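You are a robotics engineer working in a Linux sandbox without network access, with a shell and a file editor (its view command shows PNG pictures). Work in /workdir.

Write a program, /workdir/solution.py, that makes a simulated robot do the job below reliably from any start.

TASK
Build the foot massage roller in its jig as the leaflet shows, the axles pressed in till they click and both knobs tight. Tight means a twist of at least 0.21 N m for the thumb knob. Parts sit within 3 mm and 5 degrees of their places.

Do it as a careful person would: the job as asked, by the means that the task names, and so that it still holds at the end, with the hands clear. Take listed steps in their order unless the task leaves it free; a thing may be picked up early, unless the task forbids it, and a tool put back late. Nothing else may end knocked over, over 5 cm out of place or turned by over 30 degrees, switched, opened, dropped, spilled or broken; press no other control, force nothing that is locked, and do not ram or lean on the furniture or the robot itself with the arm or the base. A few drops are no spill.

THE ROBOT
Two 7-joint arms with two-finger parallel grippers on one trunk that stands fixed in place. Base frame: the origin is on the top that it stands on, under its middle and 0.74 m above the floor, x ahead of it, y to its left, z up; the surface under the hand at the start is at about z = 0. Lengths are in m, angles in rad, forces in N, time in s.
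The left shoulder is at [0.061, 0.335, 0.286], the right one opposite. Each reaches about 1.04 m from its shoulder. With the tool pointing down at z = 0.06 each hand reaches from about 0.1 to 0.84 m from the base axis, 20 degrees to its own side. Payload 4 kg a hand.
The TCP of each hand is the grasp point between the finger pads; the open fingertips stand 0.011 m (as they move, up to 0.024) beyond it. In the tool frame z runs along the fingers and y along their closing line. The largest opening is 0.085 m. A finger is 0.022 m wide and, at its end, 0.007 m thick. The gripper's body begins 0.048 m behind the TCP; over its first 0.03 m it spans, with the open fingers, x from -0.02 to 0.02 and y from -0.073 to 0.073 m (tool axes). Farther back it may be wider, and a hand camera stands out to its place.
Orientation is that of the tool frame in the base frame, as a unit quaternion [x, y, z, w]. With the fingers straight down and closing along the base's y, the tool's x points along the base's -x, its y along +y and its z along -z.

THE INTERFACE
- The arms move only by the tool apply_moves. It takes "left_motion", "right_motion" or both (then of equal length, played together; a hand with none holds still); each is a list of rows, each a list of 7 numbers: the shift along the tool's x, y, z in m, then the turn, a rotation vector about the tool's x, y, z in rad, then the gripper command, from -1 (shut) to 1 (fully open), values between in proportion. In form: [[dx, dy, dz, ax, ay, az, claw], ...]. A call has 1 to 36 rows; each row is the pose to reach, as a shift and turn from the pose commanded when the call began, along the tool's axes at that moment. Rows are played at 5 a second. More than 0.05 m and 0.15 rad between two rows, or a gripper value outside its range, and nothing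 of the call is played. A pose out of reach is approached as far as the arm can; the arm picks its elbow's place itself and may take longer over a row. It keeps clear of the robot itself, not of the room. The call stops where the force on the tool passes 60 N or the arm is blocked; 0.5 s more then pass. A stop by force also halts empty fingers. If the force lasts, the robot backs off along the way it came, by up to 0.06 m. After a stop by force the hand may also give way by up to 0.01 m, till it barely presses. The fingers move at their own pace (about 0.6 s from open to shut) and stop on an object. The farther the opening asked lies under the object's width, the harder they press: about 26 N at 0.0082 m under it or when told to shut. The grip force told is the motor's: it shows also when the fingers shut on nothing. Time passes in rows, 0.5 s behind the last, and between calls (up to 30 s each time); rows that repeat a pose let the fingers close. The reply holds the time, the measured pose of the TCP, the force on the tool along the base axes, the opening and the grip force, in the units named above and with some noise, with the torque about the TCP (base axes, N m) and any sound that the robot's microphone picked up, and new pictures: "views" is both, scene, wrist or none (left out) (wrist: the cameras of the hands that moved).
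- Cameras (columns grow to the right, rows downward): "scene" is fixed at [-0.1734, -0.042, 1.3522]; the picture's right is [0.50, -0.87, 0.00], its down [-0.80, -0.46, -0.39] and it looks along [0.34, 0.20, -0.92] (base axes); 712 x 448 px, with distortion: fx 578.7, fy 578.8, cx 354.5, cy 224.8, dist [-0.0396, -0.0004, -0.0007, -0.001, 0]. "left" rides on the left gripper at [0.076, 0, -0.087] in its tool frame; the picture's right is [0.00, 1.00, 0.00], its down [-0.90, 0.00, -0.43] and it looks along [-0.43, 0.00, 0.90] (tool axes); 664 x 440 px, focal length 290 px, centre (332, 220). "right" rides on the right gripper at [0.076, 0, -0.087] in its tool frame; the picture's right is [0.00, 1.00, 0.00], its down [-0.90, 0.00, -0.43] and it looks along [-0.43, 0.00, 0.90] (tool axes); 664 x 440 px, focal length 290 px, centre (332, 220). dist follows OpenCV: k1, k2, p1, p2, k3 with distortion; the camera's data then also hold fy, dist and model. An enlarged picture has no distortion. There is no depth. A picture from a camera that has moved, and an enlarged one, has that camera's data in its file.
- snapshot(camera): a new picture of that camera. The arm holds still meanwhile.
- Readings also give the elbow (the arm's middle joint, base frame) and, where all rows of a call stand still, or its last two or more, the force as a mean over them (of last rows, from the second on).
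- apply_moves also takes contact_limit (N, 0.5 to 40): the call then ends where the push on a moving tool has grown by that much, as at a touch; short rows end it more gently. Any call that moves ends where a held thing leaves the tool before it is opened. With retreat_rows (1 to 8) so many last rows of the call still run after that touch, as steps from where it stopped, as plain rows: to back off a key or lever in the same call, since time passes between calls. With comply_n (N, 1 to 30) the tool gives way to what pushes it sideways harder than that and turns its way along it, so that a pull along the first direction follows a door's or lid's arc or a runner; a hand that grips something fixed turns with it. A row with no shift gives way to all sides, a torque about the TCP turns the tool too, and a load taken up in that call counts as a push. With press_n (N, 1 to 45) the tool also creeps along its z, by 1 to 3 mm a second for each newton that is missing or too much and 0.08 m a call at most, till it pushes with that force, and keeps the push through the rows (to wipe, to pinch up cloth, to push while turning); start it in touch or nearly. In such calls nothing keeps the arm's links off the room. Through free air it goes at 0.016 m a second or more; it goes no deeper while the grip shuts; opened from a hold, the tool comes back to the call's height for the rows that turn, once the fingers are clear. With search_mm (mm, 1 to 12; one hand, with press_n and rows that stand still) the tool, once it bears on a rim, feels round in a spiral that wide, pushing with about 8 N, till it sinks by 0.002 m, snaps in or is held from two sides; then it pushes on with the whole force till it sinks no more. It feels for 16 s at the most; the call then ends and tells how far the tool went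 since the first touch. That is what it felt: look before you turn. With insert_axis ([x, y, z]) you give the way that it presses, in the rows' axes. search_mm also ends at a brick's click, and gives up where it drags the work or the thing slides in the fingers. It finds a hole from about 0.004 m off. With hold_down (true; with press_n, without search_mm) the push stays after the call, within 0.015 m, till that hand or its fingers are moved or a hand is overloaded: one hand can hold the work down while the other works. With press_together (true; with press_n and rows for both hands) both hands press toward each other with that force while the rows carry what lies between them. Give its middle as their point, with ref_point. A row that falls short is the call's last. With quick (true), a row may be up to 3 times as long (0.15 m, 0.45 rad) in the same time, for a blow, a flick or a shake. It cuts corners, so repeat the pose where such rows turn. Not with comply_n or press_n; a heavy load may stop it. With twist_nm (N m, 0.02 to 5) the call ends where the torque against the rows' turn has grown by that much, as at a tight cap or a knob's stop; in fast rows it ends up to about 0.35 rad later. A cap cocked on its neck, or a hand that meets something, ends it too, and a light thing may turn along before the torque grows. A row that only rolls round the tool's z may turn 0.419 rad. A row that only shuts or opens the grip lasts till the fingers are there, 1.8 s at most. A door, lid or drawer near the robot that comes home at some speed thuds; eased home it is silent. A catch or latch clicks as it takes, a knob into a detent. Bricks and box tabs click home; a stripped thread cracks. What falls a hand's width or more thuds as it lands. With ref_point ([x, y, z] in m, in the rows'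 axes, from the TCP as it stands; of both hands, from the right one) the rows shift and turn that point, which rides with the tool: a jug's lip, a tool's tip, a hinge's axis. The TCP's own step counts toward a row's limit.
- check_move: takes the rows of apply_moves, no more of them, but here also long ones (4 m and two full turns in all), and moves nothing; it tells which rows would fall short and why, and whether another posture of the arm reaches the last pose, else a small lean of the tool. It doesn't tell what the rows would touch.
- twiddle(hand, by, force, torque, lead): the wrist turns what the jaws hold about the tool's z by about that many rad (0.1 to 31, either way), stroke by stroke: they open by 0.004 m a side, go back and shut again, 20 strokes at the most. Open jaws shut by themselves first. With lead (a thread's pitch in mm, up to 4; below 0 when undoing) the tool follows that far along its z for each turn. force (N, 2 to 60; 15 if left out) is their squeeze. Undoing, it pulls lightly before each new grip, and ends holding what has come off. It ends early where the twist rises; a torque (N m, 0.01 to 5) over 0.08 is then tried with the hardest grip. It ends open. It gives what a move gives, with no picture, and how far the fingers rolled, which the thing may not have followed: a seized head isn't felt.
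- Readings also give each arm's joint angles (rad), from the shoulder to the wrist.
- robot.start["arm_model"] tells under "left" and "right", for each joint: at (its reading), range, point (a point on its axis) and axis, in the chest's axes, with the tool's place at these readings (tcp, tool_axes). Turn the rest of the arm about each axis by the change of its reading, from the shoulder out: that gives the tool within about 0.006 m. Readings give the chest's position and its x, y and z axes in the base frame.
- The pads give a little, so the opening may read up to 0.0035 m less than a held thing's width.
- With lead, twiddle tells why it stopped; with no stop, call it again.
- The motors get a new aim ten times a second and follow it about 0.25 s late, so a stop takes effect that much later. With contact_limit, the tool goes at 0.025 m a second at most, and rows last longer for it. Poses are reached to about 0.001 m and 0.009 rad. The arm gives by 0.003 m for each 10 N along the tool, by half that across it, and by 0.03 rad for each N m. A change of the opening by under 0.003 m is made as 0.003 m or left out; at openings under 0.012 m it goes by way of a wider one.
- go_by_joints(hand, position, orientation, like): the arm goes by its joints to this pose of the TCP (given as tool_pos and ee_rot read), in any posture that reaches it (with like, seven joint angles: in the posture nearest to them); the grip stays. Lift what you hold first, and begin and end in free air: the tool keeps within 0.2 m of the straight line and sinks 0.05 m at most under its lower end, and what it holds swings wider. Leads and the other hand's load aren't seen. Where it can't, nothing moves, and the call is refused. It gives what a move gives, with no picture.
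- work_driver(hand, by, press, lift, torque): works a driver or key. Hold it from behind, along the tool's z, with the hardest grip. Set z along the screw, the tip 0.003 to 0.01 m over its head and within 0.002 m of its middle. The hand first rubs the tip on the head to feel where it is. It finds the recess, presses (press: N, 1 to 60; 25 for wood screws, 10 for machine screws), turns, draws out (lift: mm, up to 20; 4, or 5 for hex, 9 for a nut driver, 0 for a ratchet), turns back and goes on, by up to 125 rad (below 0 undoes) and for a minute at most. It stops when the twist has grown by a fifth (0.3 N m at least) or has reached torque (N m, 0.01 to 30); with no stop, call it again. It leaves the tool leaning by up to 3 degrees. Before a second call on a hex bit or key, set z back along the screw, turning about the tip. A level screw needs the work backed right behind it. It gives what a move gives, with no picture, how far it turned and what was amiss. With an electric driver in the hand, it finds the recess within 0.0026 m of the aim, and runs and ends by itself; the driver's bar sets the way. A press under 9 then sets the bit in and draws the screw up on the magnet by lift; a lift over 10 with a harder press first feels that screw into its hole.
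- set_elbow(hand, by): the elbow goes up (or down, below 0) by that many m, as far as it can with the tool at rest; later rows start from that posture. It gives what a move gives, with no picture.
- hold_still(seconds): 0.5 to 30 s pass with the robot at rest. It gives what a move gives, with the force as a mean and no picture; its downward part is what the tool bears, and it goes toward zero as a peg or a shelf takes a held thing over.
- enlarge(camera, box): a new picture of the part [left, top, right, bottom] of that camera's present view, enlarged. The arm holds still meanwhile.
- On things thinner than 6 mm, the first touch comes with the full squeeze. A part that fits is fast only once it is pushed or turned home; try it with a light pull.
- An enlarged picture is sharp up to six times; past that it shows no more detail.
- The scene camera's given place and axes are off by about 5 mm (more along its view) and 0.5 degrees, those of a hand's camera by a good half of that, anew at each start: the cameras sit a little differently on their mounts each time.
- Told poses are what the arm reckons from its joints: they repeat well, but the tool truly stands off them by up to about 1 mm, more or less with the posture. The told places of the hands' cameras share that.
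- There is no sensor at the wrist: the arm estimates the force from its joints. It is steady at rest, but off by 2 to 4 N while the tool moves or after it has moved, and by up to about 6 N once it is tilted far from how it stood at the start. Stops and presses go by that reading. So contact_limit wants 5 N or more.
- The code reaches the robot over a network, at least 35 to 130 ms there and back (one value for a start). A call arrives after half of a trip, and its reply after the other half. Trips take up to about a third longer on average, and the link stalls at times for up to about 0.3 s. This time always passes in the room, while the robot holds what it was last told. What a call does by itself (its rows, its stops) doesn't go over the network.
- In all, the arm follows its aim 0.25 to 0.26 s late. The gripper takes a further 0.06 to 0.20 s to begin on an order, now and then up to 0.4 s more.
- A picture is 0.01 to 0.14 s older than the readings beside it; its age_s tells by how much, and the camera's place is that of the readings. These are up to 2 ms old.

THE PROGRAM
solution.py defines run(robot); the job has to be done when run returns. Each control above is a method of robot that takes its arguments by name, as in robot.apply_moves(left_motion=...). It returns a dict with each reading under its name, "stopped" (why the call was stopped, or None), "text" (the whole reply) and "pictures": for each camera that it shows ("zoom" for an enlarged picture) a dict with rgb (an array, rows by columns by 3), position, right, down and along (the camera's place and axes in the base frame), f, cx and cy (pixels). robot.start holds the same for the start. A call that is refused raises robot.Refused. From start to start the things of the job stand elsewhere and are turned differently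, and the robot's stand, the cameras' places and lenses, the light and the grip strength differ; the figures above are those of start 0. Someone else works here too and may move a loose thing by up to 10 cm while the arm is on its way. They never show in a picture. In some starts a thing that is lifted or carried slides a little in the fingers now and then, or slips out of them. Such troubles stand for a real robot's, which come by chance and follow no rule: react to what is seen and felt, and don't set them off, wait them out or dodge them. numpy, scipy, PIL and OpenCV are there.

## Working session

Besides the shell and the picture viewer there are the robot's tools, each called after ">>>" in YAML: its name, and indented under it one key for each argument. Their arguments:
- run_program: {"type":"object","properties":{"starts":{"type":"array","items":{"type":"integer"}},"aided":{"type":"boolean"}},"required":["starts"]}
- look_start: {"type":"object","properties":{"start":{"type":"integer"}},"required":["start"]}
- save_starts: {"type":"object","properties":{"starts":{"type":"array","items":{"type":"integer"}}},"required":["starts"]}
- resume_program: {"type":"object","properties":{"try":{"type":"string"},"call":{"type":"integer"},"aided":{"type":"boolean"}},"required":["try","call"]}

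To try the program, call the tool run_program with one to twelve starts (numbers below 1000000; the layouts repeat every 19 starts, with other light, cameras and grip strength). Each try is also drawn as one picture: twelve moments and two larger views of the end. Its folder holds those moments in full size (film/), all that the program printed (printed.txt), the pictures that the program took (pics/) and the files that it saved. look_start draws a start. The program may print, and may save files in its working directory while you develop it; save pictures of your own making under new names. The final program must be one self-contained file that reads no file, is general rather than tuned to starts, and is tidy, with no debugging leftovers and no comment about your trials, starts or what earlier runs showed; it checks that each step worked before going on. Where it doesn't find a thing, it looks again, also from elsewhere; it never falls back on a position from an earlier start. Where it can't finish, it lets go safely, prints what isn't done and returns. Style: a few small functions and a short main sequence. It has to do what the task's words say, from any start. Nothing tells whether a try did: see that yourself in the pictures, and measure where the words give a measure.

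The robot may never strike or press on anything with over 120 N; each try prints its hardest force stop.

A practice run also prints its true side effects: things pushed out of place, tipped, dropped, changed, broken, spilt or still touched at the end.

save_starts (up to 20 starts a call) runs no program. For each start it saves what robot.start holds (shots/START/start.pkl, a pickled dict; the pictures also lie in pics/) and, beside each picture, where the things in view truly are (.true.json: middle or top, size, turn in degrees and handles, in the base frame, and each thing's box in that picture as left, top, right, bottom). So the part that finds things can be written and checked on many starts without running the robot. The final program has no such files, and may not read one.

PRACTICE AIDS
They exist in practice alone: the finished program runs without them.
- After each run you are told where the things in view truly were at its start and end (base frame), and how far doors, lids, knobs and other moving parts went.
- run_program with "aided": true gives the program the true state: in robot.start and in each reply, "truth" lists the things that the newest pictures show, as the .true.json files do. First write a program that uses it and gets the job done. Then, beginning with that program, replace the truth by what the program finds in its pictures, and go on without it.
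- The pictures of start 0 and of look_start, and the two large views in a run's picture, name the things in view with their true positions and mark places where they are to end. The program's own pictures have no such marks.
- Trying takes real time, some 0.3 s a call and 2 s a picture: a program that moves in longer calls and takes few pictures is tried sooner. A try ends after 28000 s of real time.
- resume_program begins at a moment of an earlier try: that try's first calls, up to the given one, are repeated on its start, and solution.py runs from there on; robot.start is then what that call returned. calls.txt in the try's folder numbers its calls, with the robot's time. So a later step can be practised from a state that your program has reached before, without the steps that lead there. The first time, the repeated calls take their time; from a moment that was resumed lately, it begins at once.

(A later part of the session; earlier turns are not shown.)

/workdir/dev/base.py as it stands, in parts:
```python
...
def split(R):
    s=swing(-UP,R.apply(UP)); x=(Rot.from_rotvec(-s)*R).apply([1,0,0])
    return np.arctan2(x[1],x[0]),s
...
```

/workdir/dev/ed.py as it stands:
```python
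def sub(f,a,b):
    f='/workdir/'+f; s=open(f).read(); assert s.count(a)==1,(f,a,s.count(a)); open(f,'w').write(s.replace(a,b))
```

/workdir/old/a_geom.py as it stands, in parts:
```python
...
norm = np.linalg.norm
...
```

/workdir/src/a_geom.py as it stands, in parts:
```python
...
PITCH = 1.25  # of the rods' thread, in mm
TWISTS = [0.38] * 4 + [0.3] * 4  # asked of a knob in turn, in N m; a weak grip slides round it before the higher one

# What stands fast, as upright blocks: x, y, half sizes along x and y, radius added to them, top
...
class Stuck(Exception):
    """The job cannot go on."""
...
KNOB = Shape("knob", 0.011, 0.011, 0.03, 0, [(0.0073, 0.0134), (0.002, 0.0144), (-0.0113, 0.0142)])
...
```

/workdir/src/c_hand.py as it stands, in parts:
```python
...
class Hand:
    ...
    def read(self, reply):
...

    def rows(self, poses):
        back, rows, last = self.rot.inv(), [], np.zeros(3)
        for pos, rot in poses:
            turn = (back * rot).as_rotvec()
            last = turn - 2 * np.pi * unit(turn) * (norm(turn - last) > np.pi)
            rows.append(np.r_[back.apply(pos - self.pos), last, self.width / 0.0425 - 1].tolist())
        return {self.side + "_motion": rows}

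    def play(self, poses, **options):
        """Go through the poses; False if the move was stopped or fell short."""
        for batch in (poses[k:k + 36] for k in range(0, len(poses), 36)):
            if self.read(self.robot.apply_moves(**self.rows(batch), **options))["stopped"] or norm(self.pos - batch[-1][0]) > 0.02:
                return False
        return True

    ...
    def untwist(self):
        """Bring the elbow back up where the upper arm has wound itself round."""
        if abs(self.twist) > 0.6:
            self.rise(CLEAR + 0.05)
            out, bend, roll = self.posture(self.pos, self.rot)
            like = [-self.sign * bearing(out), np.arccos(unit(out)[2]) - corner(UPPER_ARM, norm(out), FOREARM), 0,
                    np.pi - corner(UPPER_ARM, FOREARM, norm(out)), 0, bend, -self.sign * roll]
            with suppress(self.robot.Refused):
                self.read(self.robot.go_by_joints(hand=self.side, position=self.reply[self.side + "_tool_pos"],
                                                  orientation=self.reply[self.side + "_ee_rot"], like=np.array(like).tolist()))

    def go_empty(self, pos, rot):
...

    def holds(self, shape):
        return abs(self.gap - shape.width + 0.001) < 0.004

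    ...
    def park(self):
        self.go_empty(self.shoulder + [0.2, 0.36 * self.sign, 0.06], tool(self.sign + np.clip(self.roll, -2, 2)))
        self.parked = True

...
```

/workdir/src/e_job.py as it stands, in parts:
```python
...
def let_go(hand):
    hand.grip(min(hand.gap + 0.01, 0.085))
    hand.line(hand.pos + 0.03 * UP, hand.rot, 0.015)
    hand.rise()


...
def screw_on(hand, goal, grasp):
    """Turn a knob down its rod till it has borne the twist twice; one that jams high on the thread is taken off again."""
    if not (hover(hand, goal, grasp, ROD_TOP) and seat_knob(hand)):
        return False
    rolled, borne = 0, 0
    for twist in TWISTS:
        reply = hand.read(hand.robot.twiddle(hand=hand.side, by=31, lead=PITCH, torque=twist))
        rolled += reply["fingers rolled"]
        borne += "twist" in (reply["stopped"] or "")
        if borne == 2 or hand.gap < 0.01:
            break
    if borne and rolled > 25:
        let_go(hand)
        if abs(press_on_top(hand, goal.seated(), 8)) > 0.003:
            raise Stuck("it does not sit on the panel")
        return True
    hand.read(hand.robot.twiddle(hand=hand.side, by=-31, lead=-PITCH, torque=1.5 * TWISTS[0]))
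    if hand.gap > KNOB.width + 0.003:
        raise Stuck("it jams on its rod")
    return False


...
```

>>> run_program:
  starts: [300,301,302,303,304,305,306,307,308,309]

```text
start 300: the program ran to its end; ended at 856 s after 480 calls; force stops 0; side effects: none; picture: runs/032_start300/film.png
truly, at the start (base frame, m): side panel middle [0.367, 0.138, 0.034], turned -90.0 degrees; dark studded roller middle [0.272, 0.45, 0.032], turned -90.0 degrees; pale studded roller middle [0.195, 0.486, 0.032], turned -123.0 degrees; dark ribbed roller middle [0.349, 0.424, 0.027], turned -27.0 degrees; pale ribbed roller middle [0.272, 0.314, 0.027], turned -90.0 degrees; pale ribbed roller middle [0.41, 0.489, 0.027], turned -92.0 degrees; dark ribbed roller middle [0.257, 0.547, 0.027], turned 140.0 degrees; pale studded roller middle [0.429, 0.429, 0.032], turned -7.0 degrees; dark studded roller middle [0.205, 0.291, 0.032], turned -121.0 degrees; pale studded roller middle [0.272, 0.382, 0.032], turned -90.0 degrees; spacer sleeve middle [0.362, -0.082, 0.069], turned -90.0 degrees; spacer sleeve middle [0.362, -0.162, 0.069], turned -90.0 degrees; roller axle middle [0.277, -0.062, 0.085], turned -90.0 degrees; roller axle middle [0.277, -0.127, 0.085], turned -90.0 degrees; roller axle middle [0.277, -0.192, 0.085], turned -90.0 degrees; thumb knob middle [0.12, -0.171, 0.011], turned -179.0 degrees
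truly, at the end (base frame, m): side panel middle [0.221, 0.138, 0.148], turned -90.0 degrees; spacer sleeve middle [0.218, 0.233, 0.085], turned -60.0 degrees; spacer sleeve middle [0.217, 0.045, 0.085], turned -36.0 degrees; roller axle middle [0.233, 0.185, 0.085], turned -60.0 degrees; thumb knob middle [0.12, -0.171, 0.011], turned -179.0 degrees; thumb knob middle [0.218, 0.233, 0.171], turned 115.0 degrees; shipping label middle [0.19, -0.735, 0.075], turned -90.0 degrees; label feeder middle [0.216, -0.735, 0.038], turned -90.0 degrees; bath melts box middle [0.245, -0.855, 0.018], turned -84.0 degrees; blue sleep shorts middle [0.257, -0.494, 0.032], its own corners (two of the hem, then the upper outer ends) [[0.306, -0.534, 0.001], [0.286, -0.424, 0.001], [0.309, -0.407, 0.026], [0.349, -0.537, 0.005]], the middle of its top edge [0.265, -0.409, 0.045], 19% lying open; hair oil box middle [0.065, -0.705, 0.017], turned -94.0 degrees; clay mask tin middle [0.065, -0.815, 0.014], turned -105.0 degrees; rose soap pack middle [-0.025, -0.695, 0.014], turned -87.0 degrees
Stopped at the knob: the controller broke the call off; the robot may have moved. Not fitted: knob, knob

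start 301: the program ran to its end; ended at 1217 s after 568 calls; force stops 0; side effects: none; picture: runs/032_start301/film.png
truly, at the start (base frame, m): side panel middle [0.417, -0.012, 0.034], turned -90.0 degrees; pale studded roller middle [0.148, 0.28, 0.018], turned -126.0 degrees; dark studded roller middle [0.481, 0.231, 0.032], turned 88.0 degrees; pale studded roller middle [0.298, 0.243, 0.032], turned -175.0 degrees; dark ribbed roller middle [0.489, 0.29, 0.027], turned 0.0 degrees; pale ribbed roller middle [0.322, 0.164, 0.027], turned -90.0 degrees; pale ribbed roller middle [0.372, 0.239, 0.027], turned 99.0 degrees; dark ribbed roller middle [0.226, 0.216, 0.027], turned 105.0 degrees; pale studded roller middle [0.331, 0.323, 0.032], turned 44.0 degrees; dark studded roller middle [0.242, 0.164, 0.032], turned -90.0 degrees; pale studded roller middle [0.473, 0.368, 0.032], turned -100.0 degrees; spacer sleeve middle [0.412, -0.232, 0.069], turned -90.0 degrees; spacer sleeve middle [0.412, -0.312, 0.069], turned -90.0 degrees; roller axle middle [0.327, -0.212, 0.085], turned -90.0 degrees; roller axle middle [0.327, -0.277, 0.085], turned -90.0 degrees; roller axle middle [0.327, -0.342, 0.085], turned -90.0 degrees
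truly, at the end (base frame, m): side panel middle [0.272, -0.012, 0.148], turned -90.0 degrees; pale studded roller middle [0.283, -0.058, 0.121], turned 159.0 degrees; pale studded roller middle [0.283, 0.033, 0.05], turned 150.0 degrees; dark ribbed roller middle [0.283, -0.012, 0.045], turned 102.0 degrees; dark studded roller middle [0.283, -0.058, 0.085], turned -150.0 degrees; pale studded roller middle [0.283, -0.058, 0.05], turned -177.0 degrees; spacer sleeve middle [0.268, 0.082, 0.085], turned -36.0 degrees; spacer sleeve middle [0.267, -0.106, 0.085], turned -45.0 degrees; roller axle middle [0.283, -0.012, 0.085], turned -45.0 degrees; roller axle middle [0.283, -0.058, 0.085], turned -52.0 degrees; thumb knob middle [0.268, 0.082, 0.167], turned -4.0 degrees; thumb knob middle [0.268, -0.106, 0.167], turned -5.0 degrees; blue sleep shorts middle [0.307, -0.644, 0.032], its own corners (two of the hem, then the upper outer ends) [[0.356, -0.684, 0.001], [0.336, -0.574, 0.001], [0.359, -0.557, 0.026], [0.399, -0.687, 0.005]], the middle of its top edge [0.316, -0.559, 0.045], 19% lying open; shipping label middle [0.24, -0.885, 0.075], turned -90.0 degrees; label feeder middle [0.266, -0.885, 0.038], turned -90.0 degrees; hair oil box middle [0.115, -0.855, 0.017], turned -94.0 degrees

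start 302: the program ran to its end; ended at 1209 s after 562 calls; force stops 0; side effects: none; picture: runs/032_start302/film.png
truly, at the start (base frame, m): side panel middle [0.417, 0.188, 0.034], turned -90.0 degrees; dark studded roller middle [0.499, 0.476, 0.032], turned 76.0 degrees; pale studded roller middle [0.169, 0.407, 0.018], turned -67.0 degrees; dark ribbed roller middle [0.402, 0.432, 0.027], turned -90.0 degrees; pale ribbed roller middle [0.147, 0.346, 0.013], turned -53.0 degrees; pale ribbed roller middle [0.442, 0.519, 0.027], turned -90.0 degrees; pale studded roller middle [0.346, 0.5, 0.032], turned -155.0 degrees; dark studded roller middle [0.242, 0.364, 0.032], turned -90.0 degrees; pale studded roller middle [0.322, 0.432, 0.032], turned -90.0 degrees; spacer sleeve middle [0.412, -0.032, 0.069], turned -90.0 degrees; spacer sleeve middle [0.412, -0.112, 0.069], turned -90.0 degrees; roller axle middle [0.327, -0.012, 0.085], turned -90.0 degrees; roller axle middle [0.327, -0.077, 0.085], turned -90.0 degrees; roller axle middle [0.327, -0.142, 0.085], turned -90.0 degrees; thumb knob middle [0.162, -0.034, 0.011], turned -29.0 degrees; thumb knob middle [0.271, -0.159, 0.025], turned -115.0 degrees
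truly, at the end (base frame, m): side panel middle [0.272, 0.189, 0.148], turned -90.0 degrees; pale studded roller middle [0.284, 0.143, 0.121], turned 111.0 degrees; dark ribbed roller middle [0.283, 0.189, 0.125], turned -140.0 degrees; pale studded roller middle [0.283, 0.143, 0.05], turned 109.0 degrees; spacer sleeve middle [0.268, 0.283, 0.085], turned -90.0 degrees; spacer sleeve middle [0.268, 0.095, 0.085], turned -120.0 degrees; roller axle middle [0.283, 0.189, 0.085], turned -75.0 degrees; roller axle middle [0.283, 0.143, 0.085], turned -60.0 degrees; thumb knob middle [0.267, 0.282, 0.167], turned -17.0 degrees; thumb knob middle [0.269, 0.094, 0.167], turned -154.0 degrees; shipping label middle [0.24, -0.685, 0.075], turned -90.0 degrees; label feeder middle [0.266, -0.685, 0.038], turned -90.0 degrees; bath melts box middle [0.295, -0.805, 0.018], turned -84.0 degrees; hair oil box middle [0.115, -0.655, 0.017], turned -94.0 degrees; clay mask tin middle [0.115, -0.765, 0.014], turned -105.0 degrees; blue sleep shorts middle [0.307, -0.444, 0.032], its own corners (two of the hem, then the upper outer ends) [[0.355, -0.484, 0.001], [0.335, -0.374, 0.001], [0.358, -0.357, 0.026], [0.398, -0.487, 0.005]], the middle of its top edge [0.315, -0.359, 0.045], 19% lying open

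start 303: the program ran to its end; ended at 877 s after 528 calls; force stops 0; side effects: none; picture: runs/032_start303/film.png
truly, at the start (base frame, m): side panel middle [0.417, -0.012, 0.034], turned -90.0 degrees; pale studded roller middle [0.183, 0.374, 0.018], turned 175.0 degrees; dark studded roller middle [0.434, 0.381, 0.032], turned -163.0 degrees; pale studded roller middle [0.211, 0.282, 0.032], turned 107.0 degrees; dark ribbed roller middle [0.444, 0.213, 0.027], turned 120.0 degrees; pale ribbed roller middle [0.322, 0.164, 0.027], turned -90.0 degrees; pale ribbed roller middle [0.49, 0.322, 0.027], turned 110.0 degrees; dark ribbed roller middle [0.147, 0.243, 0.013], turned -81.0 degrees; pale studded roller middle [0.37, 0.399, 0.032], turned 57.0 degrees; dark studded roller middle [0.15, 0.15, 0.018], turned 149.0 degrees; pale studded roller middle [0.322, 0.269, 0.032], turned 176.0 degrees; spacer sleeve middle [0.412, -0.232, 0.069], turned -90.0 degrees; spacer sleeve middle [0.412, -0.312, 0.069], turned -90.0 degrees; roller axle middle [0.327, -0.212, 0.085], turned -90.0 degrees; roller axle middle [0.327, -0.277, 0.085], turned -90.0 degrees; roller axle middle [0.327, -0.342, 0.085], turned -90.0 degrees
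truly, at the end (base frame, m): side panel middle [0.272, -0.012, 0.148], turned -90.0 degrees; pale studded roller middle [0.283, -0.057, 0.05], turned 103.0 degrees; dark ribbed roller middle [0.283, -0.012, 0.045], turned 142.0 degrees; dark ribbed roller middle [0.283, -0.012, 0.125], turned -126.0 degrees; pale studded roller middle [0.283, 0.034, 0.05], turned -178.0 degrees; spacer sleeve middle [0.268, 0.083, 0.085], turned -35.0 degrees; spacer sleeve middle [0.269, -0.106, 0.085], turned -45.0 degrees; thumb knob middle [0.242, -0.412, 0.025], turned -112.0 degrees; thumb knob middle [0.268, 0.082, 0.169], turned -153.0 degrees; blue sleep shorts middle [0.307, -0.644, 0.032], its own corners (two of the hem, then the upper outer ends) [[0.356, -0.684, 0.001], [0.336, -0.574, 0.001], [0.359, -0.557, 0.026], [0.399, -0.687, 0.005]], the middle of its top edge [0.316, -0.559, 0.045], 19% lying open; shipping label middle [0.24, -0.885, 0.075], turned -90.0 degrees; label feeder middle [0.266, -0.885, 0.038], turned -90.0 degrees; hair oil box middle [0.115, -0.855, 0.017], turned -94.0 degrees; rose soap pack middle [0.025, -0.845, 0.014], turned -87.0 degrees
Stopped at the knob: the controller broke the call off; the robot may have moved. Not fitted: knob, knob

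start 304: the program ran to its end; ended at 1271 s after 614 calls; force stops 0; side effects: none; picture: runs/032_start304/film.png
truly, at the start (base frame, m): side panel middle [0.367, 0.188, 0.034], turned -90.0 degrees; pale studded roller middle [0.099, 0.514, 0.018], turned 3.0 degrees; dark studded roller middle [0.414, 0.567, 0.032], turned -93.0 degrees; pale studded roller middle [0.159, 0.44, 0.032], turned -160.0 degrees; dark ribbed roller middle [0.297, 0.428, 0.027], turned -42.0 degrees; pale ribbed roller middle [0.136, 0.368, 0.02], turned 19.0 degrees; pale ribbed roller middle [0.387, 0.515, 0.027], turned 100.0 degrees; dark ribbed roller middle [0.227, 0.442, 0.027], turned -114.0 degrees; pale studded roller middle [0.453, 0.5, 0.032], turned 146.0 degrees; dark studded roller middle [0.24, 0.378, 0.032], turned -102.0 degrees; pale studded roller middle [0.433, 0.412, 0.032], turned -159.0 degrees; spacer sleeve middle [0.362, -0.032, 0.069], turned -90.0 degrees; spacer sleeve middle [0.362, -0.112, 0.069], turned -90.0 degrees; roller axle middle [0.277, -0.012, 0.085], turned -90.0 degrees; roller axle middle [0.277, -0.077, 0.085], turned -90.0 degrees; roller axle middle [0.277, -0.142, 0.085], turned -90.0 degrees
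truly, at the end (base frame, m): side panel middle [0.222, 0.189, 0.148], turned -90.0 degrees; pale ribbed roller middle [0.234, 0.188, 0.099], turned -110.0 degrees; spacer sleeve middle [0.219, 0.283, 0.085], turned -84.0 degrees; spacer sleeve middle [0.219, 0.094, 0.085], turned -97.0 degrees; thumb knob middle [0.219, 0.283, 0.167], turned -123.0 degrees; thumb knob middle [0.218, 0.095, 0.167], turned 117.0 degrees; shipping label middle [0.19, -0.685, 0.075], turned -90.0 degrees; label feeder middle [0.216, -0.685, 0.038], turned -90.0 degrees; bath melts box middle [0.245, -0.805, 0.018], turned -84.0 degrees; hair oil box middle [0.065, -0.655, 0.017], turned -94.0 degrees; clay mask tin middle [0.065, -0.765, 0.014], turned -105.0 degrees; blue sleep shorts middle [0.257, -0.444, 0.032], its own corners (two of the hem, then the upper outer ends) [[0.305, -0.484, 0.001], [0.285, -0.374, 0.001], [0.308, -0.357, 0.026], [0.348, -0.487, 0.005]], the middle of its top edge [0.265, -0.359, 0.045], 19% lying open; brown carton left top flap middle [0.157, -0.925, 0.008], turned to 0.0 degrees (shut 90.0, open 0.0); rose soap pack middle [-0.025, -0.645, 0.014], turned -87.0 degrees; foot cream pot middle [-0.03, -0.758, 0.019], turned -80.0 degrees; brown carton front top flap middle [0.161, -0.955, 0.002], turned to 0.0 degrees (shut 90.0, open 0.0)
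truly, parts that move: brown carton left top flap turns from 90 (shut) to 0 (open) degrees: 0 at the start, 0 to 0 on the way, 0 at the end; brown carton front top flap turns from 90 (shut) to 0 (open) degrees: 0 at the start, 0 to 0 on the way, 0 at the end

start 305: the program ran to its end; ended at 833 s after 486 calls; force stops 0; side effects: none; picture: runs/032_start305/film.png
truly, at the start (base frame, m): side panel middle [0.417, 0.188, 0.034], turned -90.0 degrees; dark studded roller middle [0.489, 0.51, 0.032], turned 78.0 degrees; dark ribbed roller middle [0.352, 0.429, 0.027], turned -114.0 degrees; pale ribbed roller middle [0.265, 0.377, 0.027], turned 58.0 degrees; pale ribbed roller middle [0.454, 0.578, 0.027], turned 87.0 degrees; dark ribbed roller middle [0.232, 0.46, 0.027], turned 20.0 degrees; pale studded roller middle [0.376, 0.556, 0.032], turned -115.0 degrees; dark studded roller middle [0.157, 0.355, 0.017], turned -90.0 degrees; pale studded roller middle [0.474, 0.438, 0.032], turned 84.0 degrees; spacer sleeve middle [0.412, -0.032, 0.069], turned -90.0 degrees; spacer sleeve middle [0.412, -0.112, 0.069], turned -90.0 degrees; roller axle middle [0.327, -0.012, 0.085], turned -90.0 degrees; roller axle middle [0.327, -0.077, 0.085], turned -90.0 degrees; roller axle middle [0.327, -0.142, 0.085], turned -90.0 degrees; thumb knob middle [0.158, -0.021, 0.011], turned 165.0 degrees; thumb knob middle [0.213, -0.166, 0.025], turned 95.0 degrees
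truly, at the end (base frame, m): side panel middle [0.271, 0.189, 0.148], turned -90.0 degrees; spacer sleeve middle [0.268, 0.283, 0.085], turned -89.0 degrees; spacer sleeve middle [0.267, 0.094, 0.085], turned -119.0 degrees; roller axle middle [0.282, 0.234, 0.085], turned -61.0 degrees; roller axle middle [0.282, 0.188, 0.085], turned -75.0 degrees; roller axle middle [0.283, 0.142, 0.085], turned -60.0 degrees; thumb knob middle [0.158, -0.021, 0.011], turned 165.0 degrees; thumb knob middle [0.267, 0.282, 0.168], turned -80.0 degrees; shipping label middle [0.24, -0.685, 0.075], turned -90.0 degrees; label feeder middle [0.266, -0.685, 0.038], turned -90.0 degrees; bath melts box middle [0.295, -0.805, 0.018], turned -84.0 degrees; hair oil box middle [0.115, -0.655, 0.017], turned -94.0 degrees; clay mask tin middle [0.115, -0.765, 0.014], turned -105.0 degrees; blue sleep shorts middle [0.307, -0.444, 0.032], its own corners (two of the hem, then the upper outer ends) [[0.356, -0.484, 0.001], [0.336, -0.374, 0.001], [0.359, -0.357, 0.026], [0.399, -0.487, 0.005]], the middle of its top edge [0.315, -0.359, 0.045], 19% lying open; rose soap pack middle [0.025, -0.645, 0.014], turned -87.0 degrees; foot cream pot middle [0.02, -0.758, 0.019], turned -80.0 degrees
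Stopped at the knob: the controller broke the call off; the robot may have moved. Not fitted: knob, knob

start 306: the program ran to its end; ended at 903 s after 512 calls; force stops 0; side effects: none; picture: runs/032_start306/film.png
truly, at the start (base frame, m): side panel middle [0.367, 0.238, 0.034], turned -90.0 degrees; pale studded roller middle [0.123, 0.635, 0.018], turned -177.0 degrees; dark studded roller middle [0.433, 0.473, 0.032], turned -128.0 degrees; pale studded roller middle [0.192, 0.482, 0.032], turned -90.0 degrees; dark ribbed roller middle [0.321, 0.474, 0.027], turned 28.0 degrees; pale ribbed roller middle [0.272, 0.414, 0.027], turned -90.0 degrees; pale ribbed roller middle [0.324, 0.532, 0.027], turned -82.0 degrees; pale studded roller middle [0.326, 0.612, 0.032], turned -32.0 degrees; pale studded roller middle [0.401, 0.612, 0.032], turned -47.0 degrees; spacer sleeve middle [0.362, 0.018, 0.069], turned -90.0 degrees; spacer sleeve middle [0.362, -0.062, 0.069], turned -90.0 degrees; roller axle middle [0.277, 0.038, 0.085], turned -90.0 degrees; roller axle middle [0.277, -0.027, 0.085], turned -90.0 degrees; roller axle middle [0.277, -0.092, 0.085], turned -90.0 degrees; thumb knob middle [0.114, -0.07, 0.011], turned 58.0 degrees; thumb knob middle [0.211, -0.174, 0.025], turned 31.0 degrees
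truly, at the end (base frame, m): side panel middle [0.222, 0.237, 0.148], turned -90.0 degrees; pale studded roller middle [0.232, 0.192, 0.121], turned 99.0 degrees; pale studded roller middle [0.233, 0.192, 0.05], turned -171.0 degrees; dark studded roller middle [0.233, 0.192, 0.085], turned 129.0 degrees; spacer sleeve middle [0.218, 0.331, 0.085], turned 1.0 degrees; spacer sleeve middle [0.218, 0.144, 0.085], turned -120.0 degrees; thumb knob middle [0.114, -0.07, 0.011], turned 58.0 degrees; thumb knob middle [0.218, 0.331, 0.169], turned -38.0 degrees; shipping label middle [0.19, -0.635, 0.075], turned -90.0 degrees; label feeder middle [0.216, -0.635, 0.038], turned -90.0 degrees; bath melts box middle [0.245, -0.755, 0.018], turned -84.0 degrees; clay mask tin middle [0.065, -0.715, 0.014], turned -105.0 degrees; hair oil box middle [0.065, -0.605, 0.017], turned -94.0 degrees; brown carton left top flap middle [0.157, -0.875, 0.008], turned to 0.0 degrees (shut 90.0, open 0.0); leaflet middle [0.419, -0.97, 0.133], turned -90.0 degrees; brown carton front top flap middle [0.161, -0.905, 0.002], turned to 0.0 degrees (shut 90.0, open 0.0)
truly, parts that move: brown carton left top flap turns from 90 (shut) to 0 (open) degrees: 0 at the start, 0 to 0 on the way, 0 at the end; brown carton front top flap turns from 90 (shut) to 0 (open) degrees: 0 at the start, 0 to 0 on the way, 0 at the end
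Stopped at the knob: the controller broke the call off; the robot may have moved. Not fitted: knob, knob

start 307: the program ran to its end; ended at 858 s after 483 calls; force stops 0; side effects: none; picture: runs/032_start307/film.png
truly, at the start (base frame, m): side panel middle [0.417, 0.088, 0.034], turned -90.0 degrees; pale studded roller middle [0.176, 0.474, 0.018], turned -136.0 degrees; dark studded roller middle [0.475, 0.356, 0.032], turned 32.0 degrees; pale studded roller middle [0.166, 0.324, 0.017], turned 81.0 degrees; dark ribbed roller middle [0.38, 0.353, 0.027], turned 61.0 degrees; pale ribbed roller middle [0.281, 0.25, 0.027], turned 150.0 degrees; pale ribbed roller middle [0.406, 0.435, 0.027], turned -172.0 degrees; dark ribbed roller middle [0.3, 0.363, 0.027], turned -68.0 degrees; pale studded roller middle [0.323, 0.435, 0.032], turned -91.0 degrees; dark studded roller middle [0.214, 0.243, 0.032], turned 95.0 degrees; pale studded roller middle [0.489, 0.417, 0.032], turned -109.0 degrees; spacer sleeve middle [0.412, -0.132, 0.069], turned -90.0 degrees; spacer sleeve middle [0.412, -0.212, 0.069], turned -90.0 degrees; roller axle middle [0.327, -0.112, 0.085], turned -90.0 degrees; roller axle middle [0.327, -0.177, 0.085], turned -90.0 degrees; roller axle middle [0.327, -0.242, 0.085], turned -90.0 degrees
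truly, at the end (base frame, m): side panel middle [0.272, 0.088, 0.148], turned -90.0 degrees; dark studded roller middle [0.282, 0.134, 0.085], turned -61.0 degrees; pale studded roller middle [0.283, 0.042, 0.121], turned 166.0 degrees; dark ribbed roller middle [0.282, 0.088, 0.045], turned 10.0 degrees; pale ribbed roller middle [0.283, 0.087, 0.099], turned 112.0 degrees; pale ribbed roller middle [0.283, 0.088, 0.072], turned 69.0 degrees; pale studded roller middle [0.283, 0.042, 0.05], turned 115.0 degrees; dark studded roller middle [0.283, 0.043, 0.085], turned 80.0 degrees; pale studded roller middle [0.283, 0.133, 0.05], turned 154.0 degrees; spacer sleeve middle [0.268, 0.182, 0.085], turned -64.0 degrees; spacer sleeve middle [0.267, -0.006, 0.085], turned -113.0 degrees; roller axle middle [0.283, 0.134, 0.085], turned -60.0 degrees; roller axle middle [0.283, 0.088, 0.085], turned -60.0 degrees; thumb knob middle [0.268, 0.182, 0.169], turned -78.0 degrees; thumb knob middle [0.277, -0.115, 0.025], turned 99.0 degrees; shipping label middle [0.24, -0.785, 0.075], turned -90.0 degrees
Stopped at the knob: the controller broke the call off; the robot may have moved. Not fitted: knob, knob

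start 308: the program ran to its end; ended at 972 s after 656 calls; force stops 0; side effects: none; picture: runs/032_start308/film.png
truly, at the start (base frame, m): side panel middle [0.417, 0.188, 0.034], turned -90.0 degrees; pale studded roller middle [0.283, 0.577, 0.032], turned -164.0 degrees; dark studded roller middle [0.387, 0.541, 0.032], turned 176.0 degrees; pale studded roller middle [0.151, 0.441, 0.018], turned 159.0 degrees; dark ribbed roller middle [0.367, 0.476, 0.027], turned 163.0 degrees; pale ribbed roller middle [0.31, 0.344, 0.027], turned -176.0 degrees; pale ribbed roller middle [0.449, 0.579, 0.027], turned -74.0 degrees; dark ribbed roller middle [0.163, 0.543, 0.013], turned 54.0 degrees; pale studded roller middle [0.448, 0.49, 0.032], turned 82.0 degrees; dark studded roller middle [0.178, 0.365, 0.018], turned 116.0 degrees; pale studded roller middle [0.352, 0.597, 0.032], turned -97.0 degrees; spacer sleeve middle [0.412, -0.032, 0.069], turned -90.0 degrees; spacer sleeve middle [0.412, -0.112, 0.069], turned -90.0 degrees; roller axle middle [0.327, -0.012, 0.085], turned -90.0 degrees; roller axle middle [0.327, -0.077, 0.085], turned -90.0 degrees; roller axle middle [0.327, -0.142, 0.085], turned -90.0 degrees
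truly, at the end (base frame, m): side panel middle [0.272, 0.187, 0.148], turned -90.0 degrees; dark studded roller middle [0.283, 0.233, 0.085], turned 84.0 degrees; dark ribbed roller middle [0.283, 0.188, 0.045], turned 79.0 degrees; pale ribbed roller middle [0.283, 0.188, 0.099], turned 94.0 degrees; pale ribbed roller middle [0.283, 0.187, 0.072], turned -172.0 degrees; pale studded roller middle [0.282, 0.234, 0.05], turned 16.0 degrees; pale studded roller middle [0.282, 0.141, 0.05], turned 134.0 degrees; spacer sleeve middle [0.268, 0.282, 0.085], turned -90.0 degrees; spacer sleeve middle [0.268, 0.093, 0.085], turned -120.0 degrees; thumb knob middle [0.258, -0.175, 0.025], turned 99.0 degrees; thumb knob middle [0.267, 0.282, 0.171], turned 163.0 degrees; shipping label middle [0.24, -0.685, 0.075], turned -90.0 degrees; label feeder middle [0.266, -0.685, 0.038], turned -90.0 degrees; bath melts box middle [0.295, -0.805, 0.018], turned -84.0 degrees; hair oil box middle [0.115, -0.655, 0.017], turned -94.0 degrees; clay mask tin middle [0.115, -0.765, 0.014], turned -105.0 degrees
Stopped at the knob: the controller broke the call off; the robot may have moved. Not fitted: knob, knob

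start 309: the program ran to its end; ended at 1111 s after 515 calls; force stops 0; side effects: none; picture: runs/032_start309/film.png
truly, at the start (base frame, m): side panel middle [0.417, 0.188, 0.034], turned -90.0 degrees; dark studded roller middle [0.428, 0.442, 0.032], turned 8.0 degrees; pale studded roller middle [0.163, 0.429, 0.017], turned -87.0 degrees; dark ribbed roller middle [0.336, 0.416, 0.027], turned -1.0 degrees; pale ribbed roller middle [0.322, 0.364, 0.027], turned -90.0 degrees; pale ribbed roller middle [0.44, 0.593, 0.027], turned 98.0 degrees; dark ribbed roller middle [0.272, 0.461, 0.027], turned 127.0 degrees; pale studded roller middle [0.36, 0.565, 0.032], turned 70.0 degrees; dark studded roller middle [0.155, 0.361, 0.018], turned 127.0 degrees; pale studded roller middle [0.476, 0.499, 0.032], turned -34.0 degrees; spacer sleeve middle [0.412, -0.032, 0.069], turned -90.0 degrees; spacer sleeve middle [0.412, -0.112, 0.069], turned -90.0 degrees; roller axle middle [0.327, -0.012, 0.085], turned -90.0 degrees; roller axle middle [0.327, -0.077, 0.085], turned -90.0 degrees; roller axle middle [0.327, -0.142, 0.085], turned -90.0 degrees; thumb knob middle [0.216, 0.001, 0.025], turned -141.0 degrees
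truly, at the end (base frame, m): side panel middle [0.273, 0.189, 0.148], turned -90.0 degrees; spacer sleeve middle [0.268, 0.282, 0.085], turned -54.0 degrees; spacer sleeve middle [0.269, 0.095, 0.085], turned -119.0 degrees; roller axle middle [0.283, 0.234, 0.085], turned -60.0 degrees; roller axle middle [0.283, 0.188, 0.085], turned -74.0 degrees; roller axle middle [0.283, 0.142, 0.085], turned -67.0 degrees; thumb knob middle [0.267, 0.282, 0.167], turned -108.0 degrees; thumb knob middle [0.268, 0.094, 0.167], turned 72.0 degrees; shipping label middle [0.24, -0.685, 0.075], turned -90.0 degrees; label feeder middle [0.266, -0.685, 0.038], turned -90.0 degrees; bath melts box middle [0.295, -0.805, 0.018], turned -84.0 degrees; hair oil box middle [0.115, -0.655, 0.017], turned -94.0 degrees; clay mask tin middle [0.115, -0.765, 0.014], turned -105.0 degrees; blue sleep shorts middle [0.307, -0.444, 0.032], its own corners (two of the hem, then the upper outer ends) [[0.356, -0.484, 0.001], [0.336, -0.374, 0.001], [0.359, -0.357, 0.026], [0.399, -0.487, 0.005]], the middle of its top edge [0.315, -0.359, 0.045], 19% lying open; rose soap pack middle [0.025, -0.645, 0.014], turned -87.0 degrees; foot cream pot middle [0.02, -0.758, 0.019], turned -80.0 degrees
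```

```bash
cd /workdir; ls -la --time-style=full-iso runs/032_start300; for s in 300 303 305 306 307 308; do echo == $s; tail -9 runs/032_start$s/calls.txt | cut -c1-230; done; for s in 301 302 304 309; do echo == $s; grep twiddle runs/032_start$s/calls.txt | cut -c1-200; done; ls -la --time-style=full-iso runs/032_start*/printed.txt; grep -l "broke the call" runs/*/printed.txt runs/*/calls.txt
```

```text
total 1788
drwxr-xr-x   4 agent agent    4096 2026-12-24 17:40:02.783575574 +0000 .
drwxr-xr-x 116 agent agent    4096 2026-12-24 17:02:41.311676236 +0000 ..
-rw-r--r--   1 agent agent   10880 1970-01-01 00:00:00.000000000 +0000 calls.txt
drwxr-xr-x   2 agent agent    4096 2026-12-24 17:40:02.739575576 +0000 film
-rw-r--r--   1 agent agent 1725226 1970-01-01 00:00:00.000000000 +0000 film.png
drwxr-xr-x   2 agent agent   12288 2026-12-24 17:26:33.269792356 +0000 pics
-rw-r--r--   1 agent agent     105 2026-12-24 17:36:39.112847778 +0000 printed.txt
-rw-r--r--   1 agent agent   57538 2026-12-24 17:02:10.451245410 +0000 solution.py
== 300
471 760.0 s apply_moves
472 760.9 s apply_moves
473 763.0 s apply_moves
474 832.2 s apply_moves
475 833.6 s apply_moves
476 834.8 s apply_moves
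477 835.8 s apply_moves
478 851.1 s go_by_joints
479 855.9 s apply_moves
== 303
518 737.9 s apply_moves
519 738.7 s apply_moves
520 739.4 s apply_moves
521 741.6 s apply_moves
522 803.2 s twiddle
523 869.5 s apply_moves
524 870.6 s apply_moves
525 871.8 s apply_moves
526 877.0 s apply_moves
== 305
477 692.7 s apply_moves
478 693.5 s apply_moves
479 694.2 s apply_moves
480 696.4 s apply_moves
481 758.2 s twiddle
482 827.2 s apply_moves
483 828.5 s apply_moves
484 829.7 s apply_moves
485 833.0 s apply_moves
== 306
503 763.0 s apply_moves
504 763.8 s apply_moves
505 764.5 s apply_moves
506 766.7 s apply_moves
507 828.3 s twiddle
508 896.7 s apply_moves
509 897.9 s apply_moves
510 899.0 s apply_moves
511 902.8 s apply_moves
== 307
474 726.1 s apply_moves
475 726.9 s apply_moves
476 727.7 s apply_moves
477 729.9 s apply_moves
478 791.7 s twiddle
479 851.5 s apply_moves
480 852.8 s apply_moves
481 854.1 s apply_moves
482 858.1 s apply_moves
== 308
647 901.1 s apply_moves
648 902.0 s apply_moves
649 902.7 s apply_moves
650 903.5 s apply_moves
651 905.6 s apply_moves
652 965.3 s apply_moves
653 966.5 s apply_moves
654 967.6 s apply_moves
655 971.5 s apply_moves
== 301
477 760.0 s twiddle
478 821.6 s twiddle
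479 874.5 s twiddle
480 886.1 s twiddle
557 1068.6 s twiddle
558 1140.1 s twiddle
559 1190.6 s twiddle
560 1202.5 s twiddle
== 302
516 824.7 s twiddle
517 883.5 s twiddle
518 948.6 s twiddle
519 960.0 s twiddle
548 1064.3 s twiddle
549 1136.1 s twiddle
550 1175.8 s twiddle
551 1187.0 s twiddle
== 304
566 883.6 s twiddle
567 955.3 s twiddle
568 1006.3 s twiddle
569 1017.6 s twiddle
601 1124.5 s twiddle
602 1186.3 s twiddle
603 1238.3 s twiddle
604 1249.8 s twiddle
== 309
468 734.0 s twiddle
469 794.1 s twiddle
470 847.4 s twiddle
471 858.9 s twiddle
501 963.3 s twiddle
502 1024.8 s twiddle
503 1078.7 s twiddle
504 1090.3 s twiddle
-rw-r--r-- 1 agent agent 105 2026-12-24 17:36:39.112847778 +0000 runs/032_start300/printed.txt
-rw-r--r-- 1 agent agent   0 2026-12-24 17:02:14.163625924 +0000 runs/032_start301/printed.txt
-rw-r--r-- 1 agent agent   0 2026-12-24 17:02:14.911582871 +0000 runs/032_start302/printed.txt
-rw-r--r-- 1 agent agent 105 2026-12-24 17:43:38.495565887 +0000 runs/032_start303/printed.txt
-rw-r--r-- 1 agent agent   0 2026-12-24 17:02:11.700195752 +0000 runs/032_start304/printed.txt
-rw-r--r-- 1 agent agent 105 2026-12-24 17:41:33.215571513 +0000 runs/032_start305/printed.txt
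-rw-r--r-- 1 agent agent 105 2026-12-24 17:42:54.991567841 +0000 runs/032_start306/printed.txt
-rw-r--r-- 1 agent agent 105 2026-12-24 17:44:27.515563685 +0000 runs/032_start307/printed.txt
-rw-r--r-- 1 agent agent 105 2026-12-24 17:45:06.291561944 +0000 runs/032_start308/printed.txt
-rw-r--r-- 1 agent agent   0 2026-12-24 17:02:41.878835667 +0000 runs/032_start309/printed.txt
runs/032_start300/printed.txt
runs/032_start303/printed.txt
runs/032_start305/printed.txt
runs/032_start306/printed.txt
runs/032_start307/printed.txt
runs/032_start308/printed.txt
```

View /workdir/runs/032_start300/film.png

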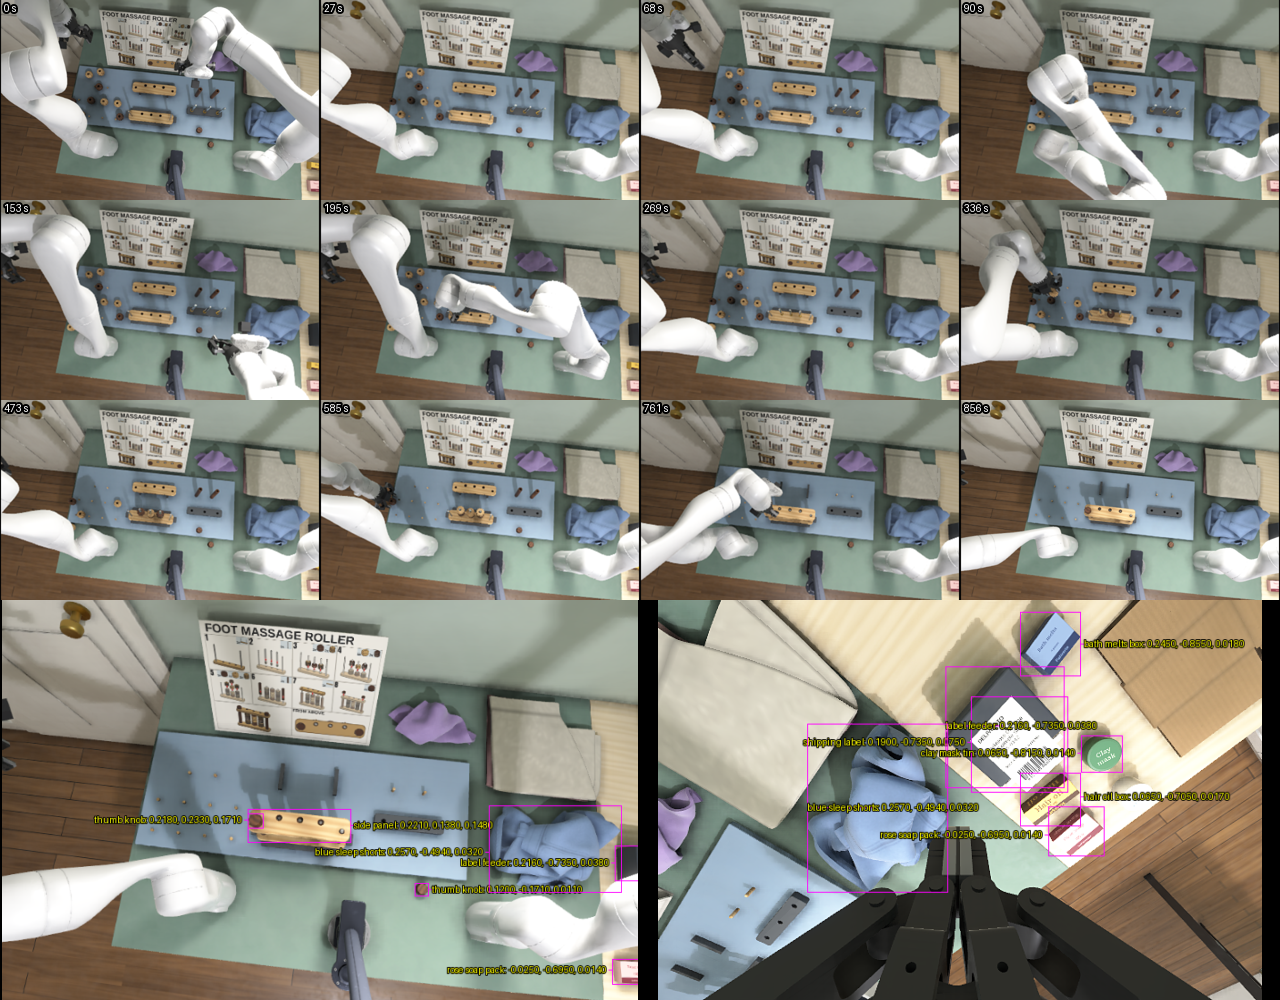

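```bash
cd /workdir && rm -rf runs/032*/pics; cp -r src old/src_032; cd dev && cat > p2.py <<'E'
from ed import sub
sub('src/a_geom.py','''TWISTS = [0.38] * 4 + [0.3] * 4  # asked of a knob in turn, in N m; a weak grip slides round it before the higher one
''','''TWIDDLE = 5.2  # how far a knob is turned in one call, in rad
TWISTS = [0.38] * 12 + [0.3] * 12  # asked of a knob in turn, in N m; a weak grip slides round it before the higher one
''')
sub('src/c_hand.py','''    def rows(self, poses):
''','''    def call(self, control, **arguments):
        """Use a control. A call that is refused or broken off counts as stopped, and the arm is read anew."""
        try:
            return self.read(control(**arguments))
        except self.robot.Refused:
            return self.read({**self.robot.hold_still(seconds=0.5), "stopped": "refused"})

    def rows(self, poses):
''')
sub('src/c_hand.py','''            if self.read(self.robot.apply_moves(**self.rows(batch), **options))["stopped"] or norm(self.pos - batch[-1][0]) > 0.02:
''','''            reply = self.call(self.robot.apply_moves, **self.rows(batch), **options)
            if reply["stopped"] or norm(self.pos - batch[-1][0]) > 0.02:
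''')
sub('src/c_hand.py','''            with suppress(self.robot.Refused):
                self.read(self.robot.go_by_joints(hand=self.side, position=self.reply[self.side + "_tool_pos"],
                                                  orientation=self.reply[self.side + "_ee_rot"], like=np.array(like).tolist()))
''','''            self.call(self.robot.go_by_joints, hand=self.side, position=self.reply[self.side + "_tool_pos"],
                      orientation=self.reply[self.side + "_ee_rot"], like=np.array(like).tolist())
''')
sub('src/c_hand.py','''    def holds(self, shape):
''','''    def twiddle(self, way, twist):
        """Turn a knob on (1) or off (-1); returns how far the fingers rolled and whether it bore the twist."""
        reply = self.call(self.robot.twiddle, hand=self.side, by=way * TWIDDLE, lead=way * PITCH, torque=twist)
        return reply.get("fingers rolled", 0), "twist" in (reply["stopped"] or "")

    def holds(self, shape):
''')
sub('src/e_job.py','''        reply = hand.read(hand.robot.twiddle(hand=hand.side, by=31, lead=PITCH, torque=twist))
        rolled += reply["fingers rolled"]
        borne += "twist" in (reply["stopped"] or "")
''','''        turn, bore = hand.twiddle(1, twist)
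        rolled, borne = rolled + turn, borne + bore
''')
sub('src/e_job.py','''    if borne and rolled > 25:''','''    if borne and rolled > 20:''')
sub('src/e_job.py','''    hand.read(hand.robot.twiddle(hand=hand.side, by=-31, lead=-PITCH, torque=1.5 * TWISTS[0]))
    if hand.gap > KNOB.width + 0.003:
        raise Stuck("it jams on its rod")
    return False
''','''    for twist in TWISTS[:10]:
        hand.twiddle(-1, 1.5 * twist)
        if hand.gap < KNOB.width + 0.003:
            return False
    raise Stuck("it jams on its rod")
''')
E
python p2.py; cat > x8.py <<'E'

def run(robot):
    h=Hand(robot,'left',lambda:[]); h.width=0; print(h.pos,h.gap)
    f=robot.twiddle
    def g(**k):
        r=f(**k); print(r['time'],k['by'],k['torque'],r['left_tool_pos'],r['left_finger_gap'],r['left_wrist_force'],r['left_joint angles'][6],[l for l in r['text'].split('\n') if not l.startswith(('left','right','chest','time'))]); return r
    robot.twiddle=g
    print(h.call(robot.apply_moves,left_motion=[[1,0,0,0,0,0,0]])['stopped'],h.pos,h.gap)
    rolled=borne=0
    for twist in TWISTS:
        turn,bore=h.twiddle(1,twist); rolled+=turn; borne+=bore
        if borne==2: break
    print(rolled,borne); let_go(h); h.park()
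E
cd ..; cat src/*.py dev/x8.py > solution.py; python -c "import solution"
```

```text
(no output)
```

>>> resume_program:
  try: "032_start300"
  call: 473
  aided: true

```text
start 300: the program ran to its end; ended at 1005 s after 16 calls; force stops 0; side effects: none; picture: runs/033_start300/film.png
truly, at the start (base frame, m): side panel middle [0.367, 0.138, 0.034], turned -90.0 degrees; dark studded roller middle [0.272, 0.45, 0.032], turned -90.0 degrees; pale studded roller middle [0.195, 0.486, 0.032], turned -123.0 degrees; dark ribbed roller middle [0.349, 0.424, 0.027], turned -27.0 degrees; pale ribbed roller middle [0.272, 0.314, 0.027], turned -90.0 degrees; pale ribbed roller middle [0.41, 0.489, 0.027], turned -92.0 degrees; dark ribbed roller middle [0.257, 0.547, 0.027], turned 140.0 degrees; pale studded roller middle [0.429, 0.429, 0.032], turned -7.0 degrees; dark studded roller middle [0.205, 0.291, 0.032], turned -121.0 degrees; pale studded roller middle [0.272, 0.382, 0.032], turned -90.0 degrees; spacer sleeve middle [0.362, -0.082, 0.069], turned -90.0 degrees; spacer sleeve middle [0.362, -0.162, 0.069], turned -90.0 degrees; roller axle middle [0.277, -0.062, 0.085], turned -90.0 degrees; roller axle middle [0.277, -0.127, 0.085], turned -90.0 degrees; roller axle middle [0.277, -0.192, 0.085], turned -90.0 degrees; thumb knob middle [0.12, -0.171, 0.011], turned -179.0 degrees
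truly, at the end (base frame, m): side panel middle [0.222, 0.139, 0.148], turned -91.0 degrees; dark ribbed roller middle [0.233, 0.139, 0.045], turned -130.0 degrees; pale ribbed roller middle [0.233, 0.139, 0.072], turned -178.0 degrees; pale studded roller middle [0.234, 0.185, 0.05], turned -102.0 degrees; thumb knob middle [0.12, -0.171, 0.011], turned -179.0 degrees; thumb knob middle [0.218, 0.233, 0.167], turned -48.0 degrees; shipping label middle [0.19, -0.735, 0.075], turned -90.0 degrees; label feeder middle [0.216, -0.735, 0.038], turned -90.0 degrees; bath melts box middle [0.245, -0.855, 0.018], turned -84.0 degrees; blue sleep shorts middle [0.257, -0.494, 0.032], its own corners (two of the hem, then the upper outer ends) [[0.306, -0.534, 0.001], [0.286, -0.424, 0.001], [0.309, -0.407, 0.026], [0.349, -0.537, 0.005]], the middle of its top edge [0.265, -0.409, 0.045], 19% lying open; hair oil box middle [0.065, -0.705, 0.017], turned -94.0 degrees; clay mask tin middle [0.065, -0.815, 0.014], turned -105.0 degrees; rose soap pack middle [-0.025, -0.695, 0.014], turned -87.0 degrees
[0.2187 0.2323 0.1909] 0.0279
refused [0.2187 0.2323 0.1909] 0.0279
787.2 5.2 0.38 [0.2178, 0.233, 0.189] 0.042 [0.7, -0.4, 0.0] 1.803 ['fingers rolled: 5.201', 'strokes: 3']
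810.6 5.2 0.38 [0.217, 0.2321, 0.188] 0.042 [-0.7, -0.4, 0.4] 3.072 ['fingers rolled: 5.201', 'strokes: 3']
842.7 5.2 0.38 [0.2172, 0.2329, 0.1863] 0.042 [-1.5, 0.4, -0.1] 2.784 ['fingers rolled: 5.201', 'strokes: 3']
874.8 5.2 0.38 [0.2166, 0.233, 0.1841] 0.042 [-1.6, 0.6, -1.1] 1.752 ['fingers rolled: 5.201', 'strokes: 3']
898.0 5.2 0.38 [0.2174, 0.2333, 0.1827] 0.042 [-0.1, 0.2, 1.0] 3.061 ['fingers rolled: 5.201', 'strokes: 3']
929.9 5.2 0.38 [0.2172, 0.233, 0.1812] 0.042 [-0.8, -0.1, 1.0] 2.691 ['fingers rolled: 5.201', 'strokes: 3']
961.9 5.2 0.38 [0.2186, 0.2334, 0.1797] 0.042 [1.3, 0.9, 1.6] 1.663 ['fingers rolled: 5.201', 'strokes: 3']
980.9 5.2 0.38 [0.2181, 0.2332, 0.1794] 0.042 [-0.4, -1.2, -0.2] 2.639 ['fingers rolled: 1.99', 'strokes: 3', 'stopped: the twist at the wrist rose to the torque asked for']
992.6 5.2 0.38 [0.2185, 0.2329, 0.1795] 0.042 [0.2, 0.8, 0.0] 2.648 ['fingers rolled: 0.0', 'strokes: 2', 'stopped: the twist at the wrist rose to the torque asked for']
38.397 2
```

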